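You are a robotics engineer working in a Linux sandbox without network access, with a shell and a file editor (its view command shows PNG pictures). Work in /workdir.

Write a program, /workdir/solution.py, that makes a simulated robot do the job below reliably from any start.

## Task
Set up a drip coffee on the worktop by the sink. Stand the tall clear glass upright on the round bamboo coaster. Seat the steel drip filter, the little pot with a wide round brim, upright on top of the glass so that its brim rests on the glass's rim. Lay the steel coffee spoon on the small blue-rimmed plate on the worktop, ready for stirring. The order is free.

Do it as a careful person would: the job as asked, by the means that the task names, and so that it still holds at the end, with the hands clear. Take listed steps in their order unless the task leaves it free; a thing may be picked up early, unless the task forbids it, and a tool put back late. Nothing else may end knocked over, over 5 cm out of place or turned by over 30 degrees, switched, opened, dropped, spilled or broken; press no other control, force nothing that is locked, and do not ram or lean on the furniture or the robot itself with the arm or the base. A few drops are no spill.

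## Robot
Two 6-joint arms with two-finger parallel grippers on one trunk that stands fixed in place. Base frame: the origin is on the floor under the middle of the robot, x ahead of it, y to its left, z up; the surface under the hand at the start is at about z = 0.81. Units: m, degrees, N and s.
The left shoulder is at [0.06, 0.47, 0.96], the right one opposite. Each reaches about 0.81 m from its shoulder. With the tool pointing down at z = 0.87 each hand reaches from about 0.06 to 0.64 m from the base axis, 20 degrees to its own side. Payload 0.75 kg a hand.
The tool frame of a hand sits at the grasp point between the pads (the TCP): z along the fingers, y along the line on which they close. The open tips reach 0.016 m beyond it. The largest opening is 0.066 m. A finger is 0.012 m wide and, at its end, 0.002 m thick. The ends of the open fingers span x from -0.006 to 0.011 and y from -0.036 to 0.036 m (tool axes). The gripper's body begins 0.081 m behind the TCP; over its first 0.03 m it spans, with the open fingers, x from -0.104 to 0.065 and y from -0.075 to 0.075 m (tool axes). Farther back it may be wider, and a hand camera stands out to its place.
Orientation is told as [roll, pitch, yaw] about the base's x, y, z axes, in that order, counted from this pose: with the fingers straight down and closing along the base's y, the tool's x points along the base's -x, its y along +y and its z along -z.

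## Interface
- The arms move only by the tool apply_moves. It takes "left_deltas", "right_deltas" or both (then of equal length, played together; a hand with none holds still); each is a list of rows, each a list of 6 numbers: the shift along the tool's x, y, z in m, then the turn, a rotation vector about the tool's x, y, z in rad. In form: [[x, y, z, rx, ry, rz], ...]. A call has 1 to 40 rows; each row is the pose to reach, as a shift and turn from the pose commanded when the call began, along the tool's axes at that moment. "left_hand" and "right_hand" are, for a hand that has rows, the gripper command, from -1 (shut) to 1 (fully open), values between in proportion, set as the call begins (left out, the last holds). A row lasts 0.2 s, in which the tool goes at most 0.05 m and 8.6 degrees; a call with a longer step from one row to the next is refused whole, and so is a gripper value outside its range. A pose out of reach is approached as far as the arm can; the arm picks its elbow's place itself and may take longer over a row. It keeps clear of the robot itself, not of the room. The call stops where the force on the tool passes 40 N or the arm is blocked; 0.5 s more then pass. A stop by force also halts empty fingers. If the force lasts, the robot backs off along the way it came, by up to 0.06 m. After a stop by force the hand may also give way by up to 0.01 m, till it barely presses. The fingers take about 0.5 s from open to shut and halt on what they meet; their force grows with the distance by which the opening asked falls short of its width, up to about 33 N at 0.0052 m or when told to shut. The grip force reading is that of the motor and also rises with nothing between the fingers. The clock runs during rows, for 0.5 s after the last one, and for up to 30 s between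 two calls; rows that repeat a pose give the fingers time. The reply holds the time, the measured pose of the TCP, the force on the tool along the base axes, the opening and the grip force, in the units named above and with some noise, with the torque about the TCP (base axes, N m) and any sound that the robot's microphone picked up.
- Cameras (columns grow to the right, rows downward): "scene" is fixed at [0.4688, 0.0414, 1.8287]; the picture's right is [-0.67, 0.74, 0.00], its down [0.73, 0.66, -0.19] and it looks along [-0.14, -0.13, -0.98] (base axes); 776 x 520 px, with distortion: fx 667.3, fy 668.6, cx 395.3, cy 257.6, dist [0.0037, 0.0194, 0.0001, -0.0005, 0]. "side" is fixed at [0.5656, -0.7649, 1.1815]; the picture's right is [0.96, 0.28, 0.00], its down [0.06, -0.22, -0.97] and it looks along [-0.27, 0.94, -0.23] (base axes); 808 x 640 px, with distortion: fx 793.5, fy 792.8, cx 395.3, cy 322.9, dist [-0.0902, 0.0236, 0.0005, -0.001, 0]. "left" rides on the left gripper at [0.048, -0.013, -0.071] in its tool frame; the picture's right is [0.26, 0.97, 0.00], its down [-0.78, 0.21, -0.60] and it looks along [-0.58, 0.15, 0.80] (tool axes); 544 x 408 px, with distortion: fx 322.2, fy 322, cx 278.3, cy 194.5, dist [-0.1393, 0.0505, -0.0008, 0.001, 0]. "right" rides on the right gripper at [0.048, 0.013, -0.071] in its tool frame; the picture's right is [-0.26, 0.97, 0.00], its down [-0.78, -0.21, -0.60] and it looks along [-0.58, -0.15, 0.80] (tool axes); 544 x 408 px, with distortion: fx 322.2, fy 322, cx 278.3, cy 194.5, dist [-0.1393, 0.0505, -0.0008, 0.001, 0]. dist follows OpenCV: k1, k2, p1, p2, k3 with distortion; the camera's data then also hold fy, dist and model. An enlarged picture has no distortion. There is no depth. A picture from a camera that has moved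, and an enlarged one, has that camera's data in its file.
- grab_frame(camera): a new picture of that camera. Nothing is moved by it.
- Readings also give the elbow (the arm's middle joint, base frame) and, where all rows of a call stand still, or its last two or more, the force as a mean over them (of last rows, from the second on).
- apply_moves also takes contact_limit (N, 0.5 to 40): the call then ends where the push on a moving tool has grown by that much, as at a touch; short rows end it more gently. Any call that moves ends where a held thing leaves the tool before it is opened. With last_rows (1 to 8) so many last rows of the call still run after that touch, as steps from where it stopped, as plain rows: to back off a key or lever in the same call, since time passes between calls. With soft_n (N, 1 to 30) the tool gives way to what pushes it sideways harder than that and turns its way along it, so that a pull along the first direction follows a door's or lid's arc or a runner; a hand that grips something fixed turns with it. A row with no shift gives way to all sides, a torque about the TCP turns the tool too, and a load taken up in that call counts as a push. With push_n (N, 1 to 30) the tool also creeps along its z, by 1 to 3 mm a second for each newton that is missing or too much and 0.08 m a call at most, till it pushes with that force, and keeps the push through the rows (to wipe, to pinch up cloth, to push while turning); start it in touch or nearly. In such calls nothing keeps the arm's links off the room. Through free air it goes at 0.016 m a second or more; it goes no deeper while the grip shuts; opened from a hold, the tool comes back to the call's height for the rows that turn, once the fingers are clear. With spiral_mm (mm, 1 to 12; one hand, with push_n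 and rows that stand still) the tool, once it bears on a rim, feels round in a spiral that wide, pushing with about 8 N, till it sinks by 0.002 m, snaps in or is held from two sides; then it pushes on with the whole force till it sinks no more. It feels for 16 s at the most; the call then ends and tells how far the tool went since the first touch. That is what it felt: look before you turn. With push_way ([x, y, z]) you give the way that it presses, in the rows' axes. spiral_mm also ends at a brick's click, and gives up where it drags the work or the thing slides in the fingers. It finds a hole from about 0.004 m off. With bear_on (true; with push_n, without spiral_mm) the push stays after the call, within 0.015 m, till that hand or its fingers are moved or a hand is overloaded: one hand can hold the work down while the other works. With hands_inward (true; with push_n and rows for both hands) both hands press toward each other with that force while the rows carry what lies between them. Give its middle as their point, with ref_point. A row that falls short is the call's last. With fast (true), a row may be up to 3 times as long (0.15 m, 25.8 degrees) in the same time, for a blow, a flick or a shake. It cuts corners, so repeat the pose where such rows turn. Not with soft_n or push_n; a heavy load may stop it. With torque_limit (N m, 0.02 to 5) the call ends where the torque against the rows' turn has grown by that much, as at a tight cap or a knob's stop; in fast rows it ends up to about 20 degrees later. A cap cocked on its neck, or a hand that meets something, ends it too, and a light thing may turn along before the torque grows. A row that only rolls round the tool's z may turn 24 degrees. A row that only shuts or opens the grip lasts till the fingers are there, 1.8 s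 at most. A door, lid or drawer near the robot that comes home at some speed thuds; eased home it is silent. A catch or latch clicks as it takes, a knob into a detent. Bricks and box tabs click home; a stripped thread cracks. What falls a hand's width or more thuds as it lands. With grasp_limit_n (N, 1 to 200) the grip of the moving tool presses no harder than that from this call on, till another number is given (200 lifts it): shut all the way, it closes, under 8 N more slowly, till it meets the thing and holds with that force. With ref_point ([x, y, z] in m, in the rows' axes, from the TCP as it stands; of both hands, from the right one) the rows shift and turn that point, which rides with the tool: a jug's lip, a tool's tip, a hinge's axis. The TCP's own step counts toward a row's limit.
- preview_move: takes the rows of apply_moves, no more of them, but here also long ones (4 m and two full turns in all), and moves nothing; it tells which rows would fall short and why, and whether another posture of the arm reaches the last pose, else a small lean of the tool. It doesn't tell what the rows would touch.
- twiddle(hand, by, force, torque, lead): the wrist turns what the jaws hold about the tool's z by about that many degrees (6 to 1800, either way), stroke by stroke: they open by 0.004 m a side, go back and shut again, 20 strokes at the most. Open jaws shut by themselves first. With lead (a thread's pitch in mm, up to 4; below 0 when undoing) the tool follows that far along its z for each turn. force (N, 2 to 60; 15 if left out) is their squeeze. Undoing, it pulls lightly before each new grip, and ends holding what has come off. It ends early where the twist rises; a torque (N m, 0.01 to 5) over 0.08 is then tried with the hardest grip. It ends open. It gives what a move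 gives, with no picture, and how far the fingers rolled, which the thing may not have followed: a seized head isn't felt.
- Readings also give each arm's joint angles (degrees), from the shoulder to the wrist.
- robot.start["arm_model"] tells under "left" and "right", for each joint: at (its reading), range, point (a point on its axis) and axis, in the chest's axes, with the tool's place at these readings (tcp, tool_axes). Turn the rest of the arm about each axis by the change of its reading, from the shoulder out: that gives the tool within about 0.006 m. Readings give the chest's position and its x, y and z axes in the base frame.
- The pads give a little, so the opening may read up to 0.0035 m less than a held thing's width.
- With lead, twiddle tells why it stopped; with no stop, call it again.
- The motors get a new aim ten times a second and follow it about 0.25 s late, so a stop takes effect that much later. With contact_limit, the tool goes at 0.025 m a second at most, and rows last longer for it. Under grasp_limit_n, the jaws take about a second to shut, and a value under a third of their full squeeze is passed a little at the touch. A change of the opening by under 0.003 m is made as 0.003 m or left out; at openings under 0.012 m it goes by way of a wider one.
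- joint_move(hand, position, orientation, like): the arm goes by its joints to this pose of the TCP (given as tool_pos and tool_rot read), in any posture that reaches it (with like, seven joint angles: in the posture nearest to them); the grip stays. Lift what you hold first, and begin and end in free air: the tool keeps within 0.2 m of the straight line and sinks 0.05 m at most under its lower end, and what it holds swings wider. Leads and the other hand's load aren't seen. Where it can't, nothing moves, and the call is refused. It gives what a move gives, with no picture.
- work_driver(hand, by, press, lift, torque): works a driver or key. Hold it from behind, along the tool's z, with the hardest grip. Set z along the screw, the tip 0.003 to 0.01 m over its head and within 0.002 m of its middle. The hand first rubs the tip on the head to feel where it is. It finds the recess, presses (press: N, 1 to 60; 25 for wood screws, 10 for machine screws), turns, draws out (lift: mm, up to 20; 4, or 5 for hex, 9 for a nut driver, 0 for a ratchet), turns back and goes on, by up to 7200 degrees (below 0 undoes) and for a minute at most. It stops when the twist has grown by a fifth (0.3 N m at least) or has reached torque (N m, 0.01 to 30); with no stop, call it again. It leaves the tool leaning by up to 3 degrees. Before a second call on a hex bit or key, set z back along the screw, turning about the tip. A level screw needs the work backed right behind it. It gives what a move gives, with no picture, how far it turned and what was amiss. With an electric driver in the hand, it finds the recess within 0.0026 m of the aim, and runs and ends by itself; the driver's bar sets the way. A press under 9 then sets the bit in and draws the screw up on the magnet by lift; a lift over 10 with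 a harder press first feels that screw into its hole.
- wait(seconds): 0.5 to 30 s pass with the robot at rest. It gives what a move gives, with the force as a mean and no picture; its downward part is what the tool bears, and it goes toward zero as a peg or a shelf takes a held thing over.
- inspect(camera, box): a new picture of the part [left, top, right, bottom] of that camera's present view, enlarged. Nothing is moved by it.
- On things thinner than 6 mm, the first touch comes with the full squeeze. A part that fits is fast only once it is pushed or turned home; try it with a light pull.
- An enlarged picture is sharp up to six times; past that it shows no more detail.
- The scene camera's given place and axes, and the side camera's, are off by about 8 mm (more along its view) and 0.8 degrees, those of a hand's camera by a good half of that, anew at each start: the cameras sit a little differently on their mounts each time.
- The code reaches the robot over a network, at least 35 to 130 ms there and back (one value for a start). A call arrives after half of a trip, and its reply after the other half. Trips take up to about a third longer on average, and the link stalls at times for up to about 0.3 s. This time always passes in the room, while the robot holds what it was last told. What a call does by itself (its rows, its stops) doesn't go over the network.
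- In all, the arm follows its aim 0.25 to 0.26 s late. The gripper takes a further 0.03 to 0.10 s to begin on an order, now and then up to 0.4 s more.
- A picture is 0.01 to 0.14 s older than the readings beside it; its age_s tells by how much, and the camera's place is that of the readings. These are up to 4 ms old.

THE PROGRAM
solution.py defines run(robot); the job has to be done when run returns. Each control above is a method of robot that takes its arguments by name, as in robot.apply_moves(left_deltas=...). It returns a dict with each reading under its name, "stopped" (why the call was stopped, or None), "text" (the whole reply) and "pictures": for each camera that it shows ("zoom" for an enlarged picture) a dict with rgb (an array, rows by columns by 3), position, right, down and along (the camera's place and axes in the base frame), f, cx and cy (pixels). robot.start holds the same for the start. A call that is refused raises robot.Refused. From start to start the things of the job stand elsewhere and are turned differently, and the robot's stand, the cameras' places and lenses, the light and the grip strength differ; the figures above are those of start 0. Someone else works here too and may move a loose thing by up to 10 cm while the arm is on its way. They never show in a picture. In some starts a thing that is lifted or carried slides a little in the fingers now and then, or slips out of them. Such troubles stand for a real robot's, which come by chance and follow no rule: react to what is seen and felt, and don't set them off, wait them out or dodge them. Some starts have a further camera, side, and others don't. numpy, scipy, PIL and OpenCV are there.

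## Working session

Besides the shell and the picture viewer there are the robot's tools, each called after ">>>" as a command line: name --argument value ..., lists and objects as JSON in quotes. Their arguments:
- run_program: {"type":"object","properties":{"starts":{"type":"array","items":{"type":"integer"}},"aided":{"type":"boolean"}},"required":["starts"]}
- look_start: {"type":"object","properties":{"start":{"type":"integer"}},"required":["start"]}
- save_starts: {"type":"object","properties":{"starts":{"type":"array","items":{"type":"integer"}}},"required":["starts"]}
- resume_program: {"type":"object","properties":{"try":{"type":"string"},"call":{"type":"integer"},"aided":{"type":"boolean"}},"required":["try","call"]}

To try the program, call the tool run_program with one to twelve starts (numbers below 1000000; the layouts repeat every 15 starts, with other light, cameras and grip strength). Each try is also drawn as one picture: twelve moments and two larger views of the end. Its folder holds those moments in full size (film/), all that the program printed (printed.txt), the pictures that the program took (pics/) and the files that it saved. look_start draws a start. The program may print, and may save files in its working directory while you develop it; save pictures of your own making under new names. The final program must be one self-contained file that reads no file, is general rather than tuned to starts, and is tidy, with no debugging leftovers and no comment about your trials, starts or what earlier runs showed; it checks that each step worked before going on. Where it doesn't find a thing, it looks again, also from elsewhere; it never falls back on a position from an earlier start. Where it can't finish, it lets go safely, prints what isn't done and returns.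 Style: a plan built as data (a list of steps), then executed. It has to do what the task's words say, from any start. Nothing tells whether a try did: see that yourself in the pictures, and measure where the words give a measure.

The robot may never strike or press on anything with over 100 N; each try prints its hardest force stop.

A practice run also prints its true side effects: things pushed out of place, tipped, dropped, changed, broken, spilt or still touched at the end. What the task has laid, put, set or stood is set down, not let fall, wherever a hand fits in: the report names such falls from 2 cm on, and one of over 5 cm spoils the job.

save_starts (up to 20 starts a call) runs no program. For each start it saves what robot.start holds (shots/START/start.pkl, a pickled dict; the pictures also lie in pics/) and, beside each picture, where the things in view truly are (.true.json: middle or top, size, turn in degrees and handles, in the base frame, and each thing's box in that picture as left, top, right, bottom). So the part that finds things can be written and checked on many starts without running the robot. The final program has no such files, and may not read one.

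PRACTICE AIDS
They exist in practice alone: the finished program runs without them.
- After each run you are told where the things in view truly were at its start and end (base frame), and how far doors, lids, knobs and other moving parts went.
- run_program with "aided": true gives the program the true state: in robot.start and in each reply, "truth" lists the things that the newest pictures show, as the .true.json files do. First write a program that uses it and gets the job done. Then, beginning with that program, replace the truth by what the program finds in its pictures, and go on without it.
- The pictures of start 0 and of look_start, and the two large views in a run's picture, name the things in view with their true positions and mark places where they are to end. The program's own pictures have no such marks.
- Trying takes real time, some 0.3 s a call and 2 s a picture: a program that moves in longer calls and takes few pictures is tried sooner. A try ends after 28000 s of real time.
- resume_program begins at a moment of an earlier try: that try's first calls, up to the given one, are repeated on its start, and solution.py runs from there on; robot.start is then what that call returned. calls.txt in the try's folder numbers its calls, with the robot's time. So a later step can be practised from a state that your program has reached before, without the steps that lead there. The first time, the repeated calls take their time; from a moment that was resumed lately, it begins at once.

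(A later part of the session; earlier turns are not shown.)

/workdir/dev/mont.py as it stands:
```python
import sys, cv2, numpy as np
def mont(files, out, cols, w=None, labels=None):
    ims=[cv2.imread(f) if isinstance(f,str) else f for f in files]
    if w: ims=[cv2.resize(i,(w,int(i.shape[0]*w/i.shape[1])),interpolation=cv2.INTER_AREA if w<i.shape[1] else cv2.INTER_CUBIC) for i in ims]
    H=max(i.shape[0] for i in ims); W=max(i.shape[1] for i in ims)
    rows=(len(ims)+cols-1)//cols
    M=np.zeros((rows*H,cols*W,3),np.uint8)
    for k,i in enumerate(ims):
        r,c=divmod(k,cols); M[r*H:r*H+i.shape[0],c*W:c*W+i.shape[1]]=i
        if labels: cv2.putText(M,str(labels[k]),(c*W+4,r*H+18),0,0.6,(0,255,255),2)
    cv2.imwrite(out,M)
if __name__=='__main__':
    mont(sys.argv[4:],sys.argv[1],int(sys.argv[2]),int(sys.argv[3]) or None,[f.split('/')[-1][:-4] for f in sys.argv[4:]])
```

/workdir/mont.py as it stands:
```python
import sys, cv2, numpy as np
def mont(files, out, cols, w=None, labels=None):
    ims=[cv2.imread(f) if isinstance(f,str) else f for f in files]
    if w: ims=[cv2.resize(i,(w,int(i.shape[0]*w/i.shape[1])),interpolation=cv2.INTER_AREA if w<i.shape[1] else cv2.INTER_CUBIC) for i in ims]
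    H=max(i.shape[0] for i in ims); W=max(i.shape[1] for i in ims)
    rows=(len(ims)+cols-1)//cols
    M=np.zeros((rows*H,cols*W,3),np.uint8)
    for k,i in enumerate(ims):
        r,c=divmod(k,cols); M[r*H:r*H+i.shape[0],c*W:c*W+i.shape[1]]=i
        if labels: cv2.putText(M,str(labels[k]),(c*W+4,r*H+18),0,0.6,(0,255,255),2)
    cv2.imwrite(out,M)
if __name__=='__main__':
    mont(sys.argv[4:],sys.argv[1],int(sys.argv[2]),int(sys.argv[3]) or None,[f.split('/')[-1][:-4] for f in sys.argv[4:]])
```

>>> run_program --starts '[0]' --aided true

```text
start 0: the program ran to its end; ended at 200 s after 110 calls; force stops 0; side effects: phin was dropped, not set down; picture: runs/007_start0/film.png
truly, at the start (base frame, m): tall glass middle [0.57, -0.18, 0.868], turned 31.0 degrees; bamboo coaster middle [0.308, -0.092, 0.813], turned 112.0 degrees; drip coffee filter middle [0.293, 0.041, 0.843], turned -162.0 degrees; coffee spoon middle [0.419, 0.2, 0.815], turned 148.0 degrees; small plate middle [0.505, -0.006, 0.821], turned -4.0 degrees; muddy lime middle [0.391, -0.24, 0.829], turned -90.0 degrees; muddy lime middle [0.341, -0.3, 0.828], turned -90.0 degrees
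truly, at the end (base frame, m): tall glass middle [0.624, -0.183, 0.868], turned 26.0 degrees; bamboo coaster middle [0.308, -0.094, 0.813], turned 112.0 degrees; drip coffee filter middle [0.312, -0.089, 0.849], turned -144.0 degrees; coffee spoon middle [0.504, -0.006, 0.835], turned 150.0 degrees; small plate middle [0.506, -0.008, 0.821], turned -3.0 degrees; dish brush middle [0.4, 0.5, 0.83], turned -90.0 degrees; muddy lime middle [0.341, -0.3, 0.828], turned -90.0 degrees; muddy lime middle [0.391, -0.24, 0.829], turned -90.0 degrees; wiping cloth middle [0.49, 0.801, 0.816], its own corners [[0.371, 0.836, 0.813], [0.372, 0.832, 0.82], [0.589, 0.868, 0.819], [0.588, 0.872, 0.813]], 53% lying open; tomato ketchup bottle flip lid middle [0.73, 0.535, 1.01], turned to -0.0 degrees (shut 0.0, open 150.0); flask cup middle [0.73, 0.64, 1.042], turned -90.0 degrees
truly, parts that move: tomato ketchup bottle flip lid turns from 0 (shut) to 150 (open) degrees: -0 at the start, -0 to -0 on the way, -0 at the end; soap pump slides from 0 (shut) to 14 (open) mm: -0 at the start, -0 to -0 on the way, -0 at the end; top window-side drawer slides from 0 (shut) to 360 (open) mm: -0 at the start, -0 to -0 on the way, -0 at the end
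 843. ] lean [0. 0.] v=[6.0000e+01 7.0000e+01 1.0632e+01 3.2000e-02 5.3000e-02 1.2400e-01] | -true [ -6.1 -13.2   0. ] tilt 0
[ 82 150.1s] pick sees   filter  [286.4  27.1 843. ] lean [0. 0.] v=0.6378 | -true [ -6.6 -13.9   0. ] tilt 0 | sh [ -9.3 -12.2   2.4] tw [ 1.4  1.  -0. ]
[ 86 153.9s] pick sees   filter  [286.5  26.8 843. ] lean [0. 0.] v=0.6864 | -true [ -6.5 -14.2   0. ] tilt 0 | sh [ -9.6 -12.4   2.9] tw [ 1.4  1.2 -0. ]
[ 87 157.0s] at grasp    filter  [286.4  26.6 842.5] lean [0.2 0.1] v=0.0005 | -true [ -6.6 -14.4  -0.5] tilt 0
[ 88 158.8s] shut        filter  [286.2  26.2 838.6] lean [ 0.1 -0.1] v=0.0037 | -true [ -6.8 -19.8  -7.4] tilt 7
[ 90 160.5s] held        filter  [287.2  29.6 858.4] lean [-6.3  3.1] v=0.6505 | -true [ -5.8 -13.4  -0.6] tilt 7 | sh [ -9.6 -12.4   2.9] tw [ 1.4  1.2 -0. ]
[ 92 167.2s] watch       glass   [ 302.  -103.9  873.5] lean [0. 0.] v=0.1378 | -true [-322.    79.1    5.5] tilt 0 | sh [ -6.  -14.5  -0.2] tw [ 0.7 -0.5  2. ]
[ 94 173.6s] held        filter  [308.5 -97.5 989.9] lean [-0.9 -0.2] v=0.6606 | -true [ -6.5 -14.5  -0.1] tilt 1 | sh [ -8.4 -13.9   2.8] tw [ 1.4  0.9 -0. ]
[ 97 176.7s] watch       glass   [ 301.9 -106.3  873.5] lean [0. 0.] v=0.1271 | -true [-322.1   76.7    5.5] tilt 0 | sh [ -6.9 -14.4  -2.6] tw [ 1.  -0.3  2. ]
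[ 97 176.7s] believed    filter  [306.6 -96.3 971.3] lean [0.1 0.2] v=0 | -true [ -6.4 -14.3   0.3] tilt 1
[ 98 176.7s] watch held  filter  [306.9 -93.8 972.3] lean [-0.1  0. ] v=0.4802 | -true [ -6.1 -12.8   0.3] tilt 1
[ 99 176.7s] held        filter  [307.2 -98.2 972. ] lean [ 0.1 -0.5] v=0.664 | -true [ -5.8 -17.2  -0. ] tilt 1 | sh [ -7.8 -16.    3.6] tw [2.1 0.9 0.1]
[101 180.0s] watch       glass   [ 311.2 -100.1  873.5] lean [0. 0.] v=0.1076 | -true [-312.8   82.9    5.5] tilt 0 | sh [ -7.1 -14.5  -3.3] tw [ 1.  -0.2  2. ]
[101 180.0s] believed    filter  [307.1 -95.8 962.5] lean [0.  0.3] v=0 | -true [ -5.9 -16.8   0.5] tilt 1
[102 180.0s] watch held  filter  [306.6 -92.3 961.3] lean [0.1 0.8] v=0.4754 | -true [ -5.4 -13.3   0.3] tilt 1
[103 182.7s] down        filter  [308.1 -97.1 955.7] lean [ 0.2 -0. ] v=0.001 | -true [ -5.9 -17.1   0.7] tilt 1
   !! call 104 apply_moves None ['clock: 185.3', 'heard: thud']
[106 187.4s] after       filter  [302.  -90.6 959.5] lean [0. 0.] v=0.0415 | -true [-10.   -1.6 110.5] tilt 0 | sh [ -7.1 -14.6  -4. ] tw [ 1.1 -0.1  1.9]
[110 199.9s] scene       filter  [316.6 -93.  959.5] lean [0. 0.] v=0.1992 | -true [  4.6  -4.  110.5] tilt 0
```

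```bash
cd /workdir/runs/007_start0; cat printed.txt; ls; ls dbg
```

```text
[  6  10.1s] found       plate   [498.2 -19.3 821.5] lean [0. 0.] v=0.8191 | -true [ -6.8 -13.3   0.5] tilt 0
[  7  10.1s] found       coaster [ 301.2 -105.7  813. ] lean [0. 0.] v=0.7444 | -true [ -6.8 -13.7   0. ] tilt 0
[  8  10.1s] found       filter  [286.9  27.8 843. ] lean [0. 0.] v=0.6641 | -true [ -6.1 -13.2   0. ] tilt 0
[  9  10.1s] found       glass   [ 562.6 -192.   867.5] lean [0. 0.] v=0.3636 | -true [ -7.4 -12.   -0.5] tilt 0
[ 10  10.1s] found       spoon   [412.5 185.8 815. ] lean [-0. -0.] v=0.7982 | -true [ -6.5 -14.2   0. ] tilt 0
[ 10  10.1s] grasp right glass   [ 562.6 -192.   867.5] lean [0. 0.] v=[ 0.000e+00  5.000e+01  7.232e+00 -3.500e-02  4.300e-02  1.530e-01] | -true [ -7.4 -12.   -0.5] tilt 0
[ 12  26.5s] pick sees   glass   [ 566.1 -196.3  867.5] lean [0. 0.] v=0.1366 | -true [-57.9 -13.3  -0.5] tilt 0 | sh [ -6.8 -13.2   2.2] tw [1.4 0.1 0.1]
[ 15  29.7s] pick sees   glass   [ 564.  -201.2  867.5] lean [0. 0.] v=0.1143 | -true [-60.  -18.2  -0.5] tilt 0 | sh [ -7.3 -12.9   2.2] tw [1.5 0.  0.1]
[ 20  36.7s] at grasp    glass   [ 564.6 -198.4  873.9] lean [-0.4 -0.5] v=0.0066 | -true [-59.4 -15.4   5.9] tilt 0
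[ 21  38.5s] shut        glass   [ 564.7 -198.5  874.3] lean [-0.5 -0.4] v=0.0 | -true [-59.3 -15.5   6.3] tilt 0
[ 23  40.3s] held        glass   [ 566.6 -203.9  886.7] lean [-0.2  7.6] v=0.2013 | -true [-57.4 -20.9  18.7] tilt 0 | sh [ -7.6 -13.2   2. ] tw [ 1.5 -0.1  0.2]
[ 25  47.2s] watch       coaster [ 302.7 -104.3  813. ] lean [0. 0.] v=0.641 | -true [ -5.3 -12.3   0. ] tilt 0 | sh [ -6.1 -14.8   0.2] tw [ 0.6 -0.5  2. ]
[ 27  53.7s] held        glass   [ 308.  -110.7  897.3] lean [-1.4  6.3] v=0.3115 | -true [-316.    72.3   29.3] tilt 0 | sh [ -7.9 -12.7   2.2] tw [ 1.3  0.5 -0.3]
[ 29  55.9s] watch       coaster [ 302.  -103.8  813. ] lean [0. 0.] v=0.6337 | -true [ -6.  -11.8   0. ] tilt 0 | sh [ -7.1 -14.7  -2.2] tw [ 0.8 -0.3  2. ]
[ 29  55.9s] believed    glass   [ 301.3 -106.5  885.6] lean [-0.1  0.2] v=0 | -true [-322.7   76.5   17.6] tilt 0
[ 30  55.9s] watch held  glass   [ 293.4 -105.5  881.4] lean [-0.3  0.1] v=0.1244 | -true [-330.6   77.5   13.4] tilt 0
[ 31  55.9s] held        glass   [ 309.2 -110.9  885.3] lean [-3.6  1.5] v=0.2105 | -true [-314.8   72.1   17.3] tilt 0 | sh [ -7.9 -13.3   2.5] tw [ 1.2  0.4 -0.4]
[ 36  62.5s] watch       coaster [ 301.7 -103.9  813. ] lean [0. 0.] v=0.6321 | -true [ -6.3 -11.9   0. ] tilt 0 | sh [ -7.3 -14.8  -3.2] tw [ 0.9 -0.2  1.9]
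[ 36  62.5s] believed    glass   [ 300.5 -105.7  877.1] lean [0.1 0.1] v=0 | -true [-323.5   77.3    9.1] tilt 0
[ 37  62.5s] watch held  glass   [ 294.  -107.2  880.4] lean [-1.2  0.6] v=0.1108 | -true [-330.    75.8   12.4] tilt 0
[ 38  64.7s] down        glass   [ 300.5 -106.5  873. ] lean [-0.2  0. ] v=0.001 | -true [-323.5   76.5    5. ] tilt 0
[ 39  65.7s] down        glass   [ 301.6 -106.5  870.4] lean [-0.4  0. ] v=0.003 | -true [-322.4   76.5    2.4] tilt 0
[ 40  66.7s] down        glass   [ 300.7 -106.8  869.5] lean [0.1 0.1] v=0.005 | -true [-323.3   76.2    1.5] tilt 0
[ 43  71.5s] after       glass   [ 294.9 -114.8  873.5] lean [0. 0.] v=0.1841 | -true [-329.1   68.2    5.5] tilt 0 | sh [ -7.3 -15.3  -4.3] tw [ 0.8 -0.3  1.9]
[ 47  84.0s] scene       glass   [307.5 -96.4 873.5] lean [0. 0.] v=0.1658 | -true [-316.5   86.6    5.5] tilt 0
[ 47  84.0s] grasp left  spoon   [412.5 185.8 815. ] lean [-0. -0.] v=[ 1.47998e+02  1.50000e+02  2.50000e+01 -0.00000e+00  2.42000e-01
  3.70000e-02] | -true [ -6.5 -14.2   0. ] tilt 0
[ 49  90.0s] pick sees   spoon   [412.8 184.9 815. ] lean [-0. -0.] v=0.7776 | -true [ -6.2 -15.1   0. ] tilt 0 | sh [ -7.5 -18.5  -0.1] tw [-0.1 -0.2  1.2]
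[ 51  92.4s] pick sees   spoon   [412.7 184.9 815. ] lean [-0. -0.] v=0.7704 | -true [ -6.3 -15.1   0. ] tilt 0 | sh [ -7.9 -19.2  -0. ] tw [-0.1 -0.2  1.2]
[ 56  98.7s] at grasp    spoon   [413.9 183.9 816.6] lean [-0.5  0.2] v=0.0021 | -true [ -5.1 -16.1   1.6] tilt 0
[ 57 100.5s] shut        spoon   [414.8 184.4 816.3] lean [-0.4  0.3] v=0.0048 | -true [ -5.2 -15.6   1.3] tilt 0
[ 59 102.3s] held        spoon   [415.2 185.4 840. ] lean [-0.1  0.2] v=0.0048 | -true [ -4.8 -15.6   1. ] tilt 0 | sh [ -7.6 -19.   -0.1] tw [-0.2 -0.1  1.1]
[ 61 108.0s] watch       plate   [497.7 -22.4 821.5] lean [0. 0.] v=0.7359 | -true [ -7.3 -16.4   0.5] tilt 0 | sh [ -7.3 -13.6   1.3] tw [0.9 0.1 0. ]
[ 63 114.1s] held        spoon   [496.3 -17.7 857.8] lean [-0.3  0. ] v=0.0048 | -true [ -4.7 -14.7   0.8] tilt 0 | sh [ -8.7 -17.2   0.8] tw [-0.3 -0.5  1.9]
[ 65 116.0s] watch       plate   [497.7 -22.3 821.5] lean [0. 0.] v=0.5699 | -true [ -7.3 -16.3   0.5] tilt 0 | sh [ -7.3 -13.8   0.1] tw [0.9 0.4 0.1]
[ 65 116.0s] believed    spoon   [498.1 -19.7 844.9] lean [0.2 0.2] v=0 | -true [ -4.9 -14.7   0.9] tilt 0
[ 66 116.0s] watch held  spoon   [495.6 -20.1 846.2] lean [0.7 1.9] v=0.4892 | -true [ -7.4 -15.1   2.2] tilt 0
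[ 67 116.0s] held        spoon   [498.2 -19.6 845. ] lean [0.1 0.2] v=0.0048 | -true [ -4.8 -14.6   1. ] tilt 0 | sh [ -8.7 -17.1   0.9] tw [-0.3 -0.5  1.8]
[ 71 120.7s] watch       plate   [497.9 -23.3 821.5] lean [0. 0.] v=0.565 | -true [ -8.1 -16.3   0.5] tilt 0 | sh [ -8.1 -13.2  -0.7] tw [0.8 0.4 0.1]
[ 71 120.7s] believed    spoon   [497.6 -19.4 836.1] lean [0.4 0.1] v=0 | -true [ -5.4 -14.4   1.1] tilt 1
[ 72 120.7s] watch held  spoon   [495.8 -18.  835.6] lean [0.5 2.7] v=0.5111 | -true [ -7.2 -13.    0.6] tilt 1
[ 73 123.0s] down        spoon   [499.3 -20.8 836.1] lean [-0.7  0.3] v=0.001 | -true [ -4.7 -14.8   1.1] tilt 1
[ 76 127.8s] after       spoon   [500.9 -18.1 833. ] lean [-0. -0.] v=0.4318 | -true [ -3.1 -12.1  -2. ] tilt 2 | sh [ -7.8 -13.2  -0.9] tw [0.8 0.6 0.1]
[ 80 141.8s] scene       spoon   [498.  -19.7 833. ] lean [0. 0.] v=0.6624 | -true [ -6.  -13.7  -2. ] tilt 2
[ 80 141.8s] grasp right filter  [286.9  27.8 843. ] lean [0. 0.] v=[6.0000e+01 7.0000e+01 1.0632e+01 3.2000e-02 5.3000e-02 1.2400e-01] | -true [ -6.1 -13.2   0. ] tilt 0
[ 82 150.1s] pick sees   filter  [286.4  27.1 843. ] lean [0. 0.] v=0.6378 | -true [ -6.6 -13.9   0. ] tilt 0 | sh [ -9.3 -12.2   2.4] tw [ 1.4  1.  -0. ]
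[ 86 153.9s] pick sees   filter  [286.5  26.8 843. ] lean [0. 0.] v=0.6864 | -true [ -6.5 -14.2   0. ] tilt 0 | sh [ -9.6 -12.4   2.9] tw [ 1.4  1.2 -0. ]
[ 87 157.0s] at grasp    filter  [286.4  26.6 842.5] lean [0.2 0.1] v=0.0005 | -true [ -6.6 -14.4  -0.5] tilt 0
[ 88 158.8s] shut        filter  [286.2  26.2 838.6] lean [ 0.1 -0.1] v=0.0037 | -true [ -6.8 -19.8  -7.4] tilt 7
[ 90 160.5s] held        filter  [287.2  29.6 858.4] lean [-6.3  3.1] v=0.6505 | -true [ -5.8 -13.4  -0.6] tilt 7 | sh [ -9.6 -12.4   2.9] tw [ 1.4  1.2 -0. ]
[ 92 167.2s] watch       glass   [ 302.  -103.9  873.5] lean [0. 0.] v=0.1378 | -true [-322.    79.1    5.5] tilt 0 | sh [ -6.  -14.5  -0.2] tw [ 0.7 -0.5  2. ]
[ 94 173.6s] held        filter  [308.5 -97.5 989.9] lean [-0.9 -0.2] v=0.6606 | -true [ -6.5 -14.5  -0.1] tilt 1 | sh [ -8.4 -13.9   2.8] tw [ 1.4  0.9 -0. ]
[ 97 176.7s] watch       glass   [ 301.9 -106.3  873.5] lean [0. 0.] v=0.1271 | -true [-322.1   76.7    5.5] tilt 0 | sh [ -6.9 -14.4  -2.6] tw [ 1.  -0.3  2. ]
[ 97 176.7s] believed    filter  [306.6 -96.3 971.3] lean [0.1 0.2] v=0 | -true [ -6.4 -14.3   0.3] tilt 1
[ 98 176.7s] watch held  filter  [306.9 -93.8 972.3] lean [-0.1  0. ] v=0.4802 | -true [ -6.1 -12.8   0.3] tilt 1
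[ 99 176.7s] held        filter  [307.2 -98.2 972. ] lean [ 0.1 -0.5] v=0.664 | -true [ -5.8 -17.2  -0. ] tilt 1 | sh [ -7.8 -16.    3.6] tw [2.1 0.9 0.1]
[101 180.0s] watch       glass   [ 311.2 -100.1  873.5] lean [0. 0.] v=0.1076 | -true [-312.8   82.9    5.5] tilt 0 | sh [ -7.1 -14.5  -3.3] tw [ 1.  -0.2  2. ]
[101 180.0s] believed    filter  [307.1 -95.8 962.5] lean [0.  0.3] v=0 | -true [ -5.9 -16.8   0.5] tilt 1
[102 180.0s] watch held  filter  [306.6 -92.3 961.3] lean [0.1 0.8] v=0.4754 | -true [ -5.4 -13.3   0.3] tilt 1
[103 182.7s] down        filter  [308.1 -97.1 955.7] lean [ 0.2 -0. ] v=0.001 | -true [ -5.9 -17.1   0.7] tilt 1
   !! call 104 apply_moves None ['clock: 185.3', 'heard: thud']
[106 187.4s] after       filter  [302.  -90.6 959.5] lean [0. 0.] v=0.0415 | -true [-10.   -1.6 110.5] tilt 0 | sh [ -7.1 -14.6  -4. ] tw [ 1.1 -0.1  1.9]
[110 199.9s] scene       filter  [316.6 -93.  959.5] lean [0. 0.] v=0.1992 | -true [  4.6  -4.  110.5] tilt 0
calls.txt
dbg
film
film.png
log.pkl
pics
printed.txt
solution.py
012_picksees_glass.jpg
015_picksees_glass.jpg
023_held_glass.jpg
025_watch_coaster.jpg
027_held_glass.jpg
029_watch_coaster.jpg
030_watchheld_glass.jpg
031_held_glass.jpg
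036_watch_coaster.jpg
037_watchheld_glass.jpg
043_after_glass.jpg
047_scene_glass.jpg
049_picksees_spoon.jpg
051_picksees_spoon.jpg
059_held_spoon.jpg
061_watch_plate.jpg
063_held_spoon.jpg
065_watch_plate.jpg
066_watchheld_spoon.jpg
067_held_spoon.jpg
071_watch_plate.jpg
072_watchheld_spoon.jpg
076_after_spoon.jpg
080_scene_spoon.jpg
082_picksees_filter.jpg
086_picksees_filter.jpg
090_held_filter.jpg
092_watch_glass.jpg
094_held_filter.jpg
097_watch_glass.jpg
098_watchheld_filter.jpg
099_held_filter.jpg
101_watch_glass.jpg
102_watchheld_filter.jpg
106_after_filter.jpg
110_scene_filter.jpg
```

View /workdir/runs/007_start0/film.png

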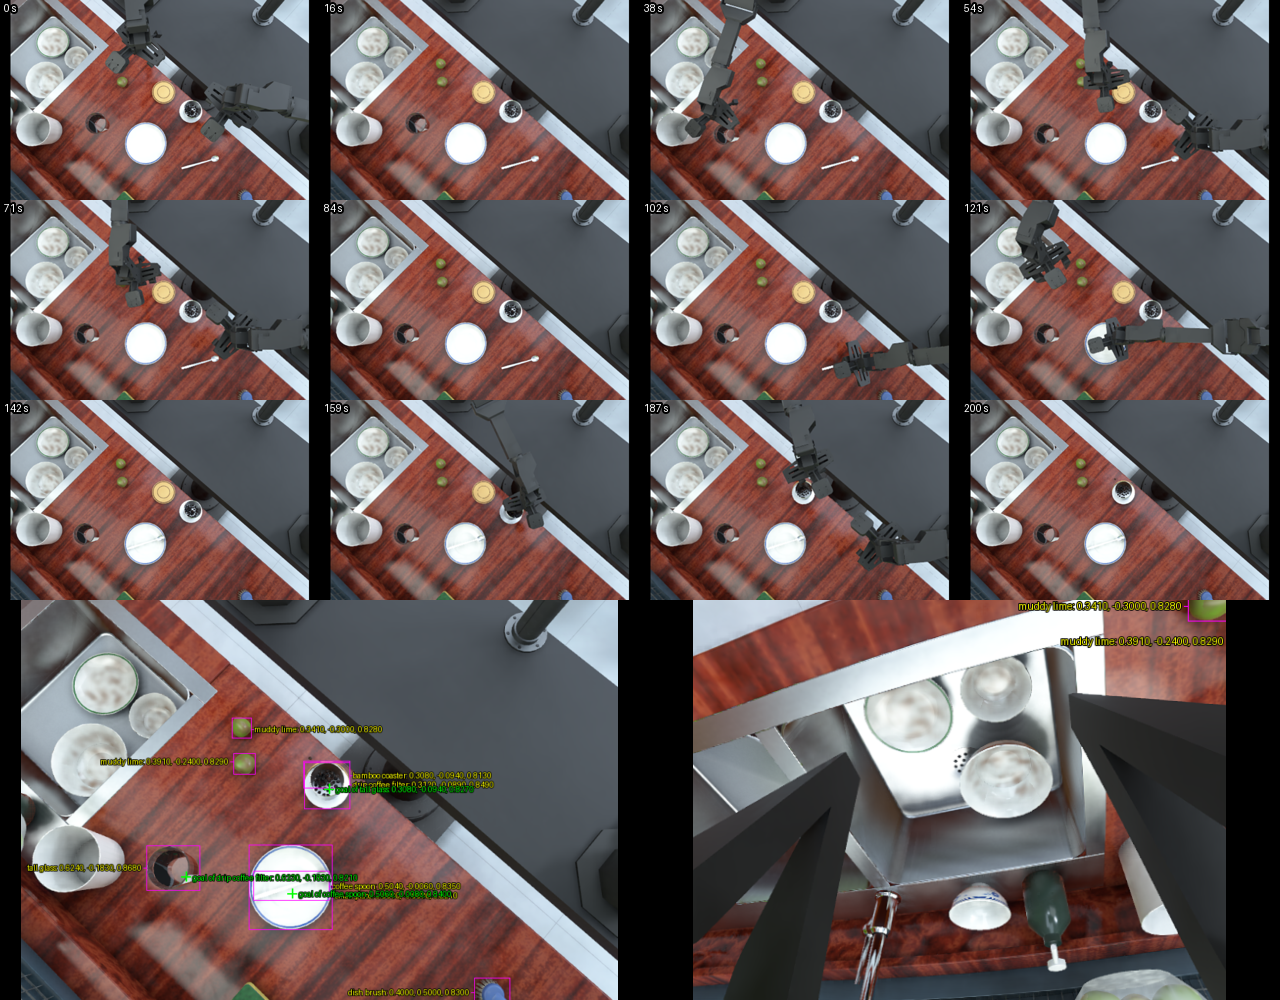

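```bash
cd /workdir/runs/007_start0/dbg; python3 /workdir/dev/mont.py /workdir/v/a.jpg 3 520 012*.jpg 015*.jpg 025*.jpg 049*.jpg 051*.jpg 059*.jpg 065*.jpg 066*.jpg 076*.jpg; python3 /workdir/dev/mont.py /workdir/v/b.jpg 3 520 082*.jpg 086*.jpg 090*.jpg 094*.jpg 097*.jpg 098*.jpg 099*.jpg 102*.jpg 080*.jpg; cat ../calls.txt | cut -c1-150 | head -40
```

```text
1 5.9 s apply_moves
2 10.1 s apply_moves
3 10.2 s grab_frame
4 11.5 s inspect
5 13.0 s inspect
6 14.9 s inspect
7 16.2 s inspect
8 17.5 s inspect
9 18.7 s inspect
10 20.1 s inspect
11 26.5 s apply_moves
12 26.6 s grab_frame
13 28.8 s apply_moves
14 29.7 s apply_moves
15 29.8 s grab_frame
16 32.8 s apply_moves
17 33.8 s apply_moves
18 34.8 s apply_moves
19 35.7 s apply_moves
20 36.7 s apply_moves
21 38.5 s apply_moves
22 40.3 s apply_moves
23 40.3 s grab_frame
24 47.2 s apply_moves
25 47.3 s grab_frame
26 53.7 s apply_moves
27 53.8 s grab_frame
28 55.9 s apply_moves
29 56.0 s grab_frame
30 57.3 s inspect
31 57.6 s grab_frame
32 59.3 s apply_moves
33 60.3 s apply_moves
34 61.2 s apply_moves
35 62.5 s apply_moves
36 62.5 s grab_frame
37 63.4 s inspect
38 64.7 s apply_moves
39 65.7 s apply_moves
40 66.7 s apply_moves
```

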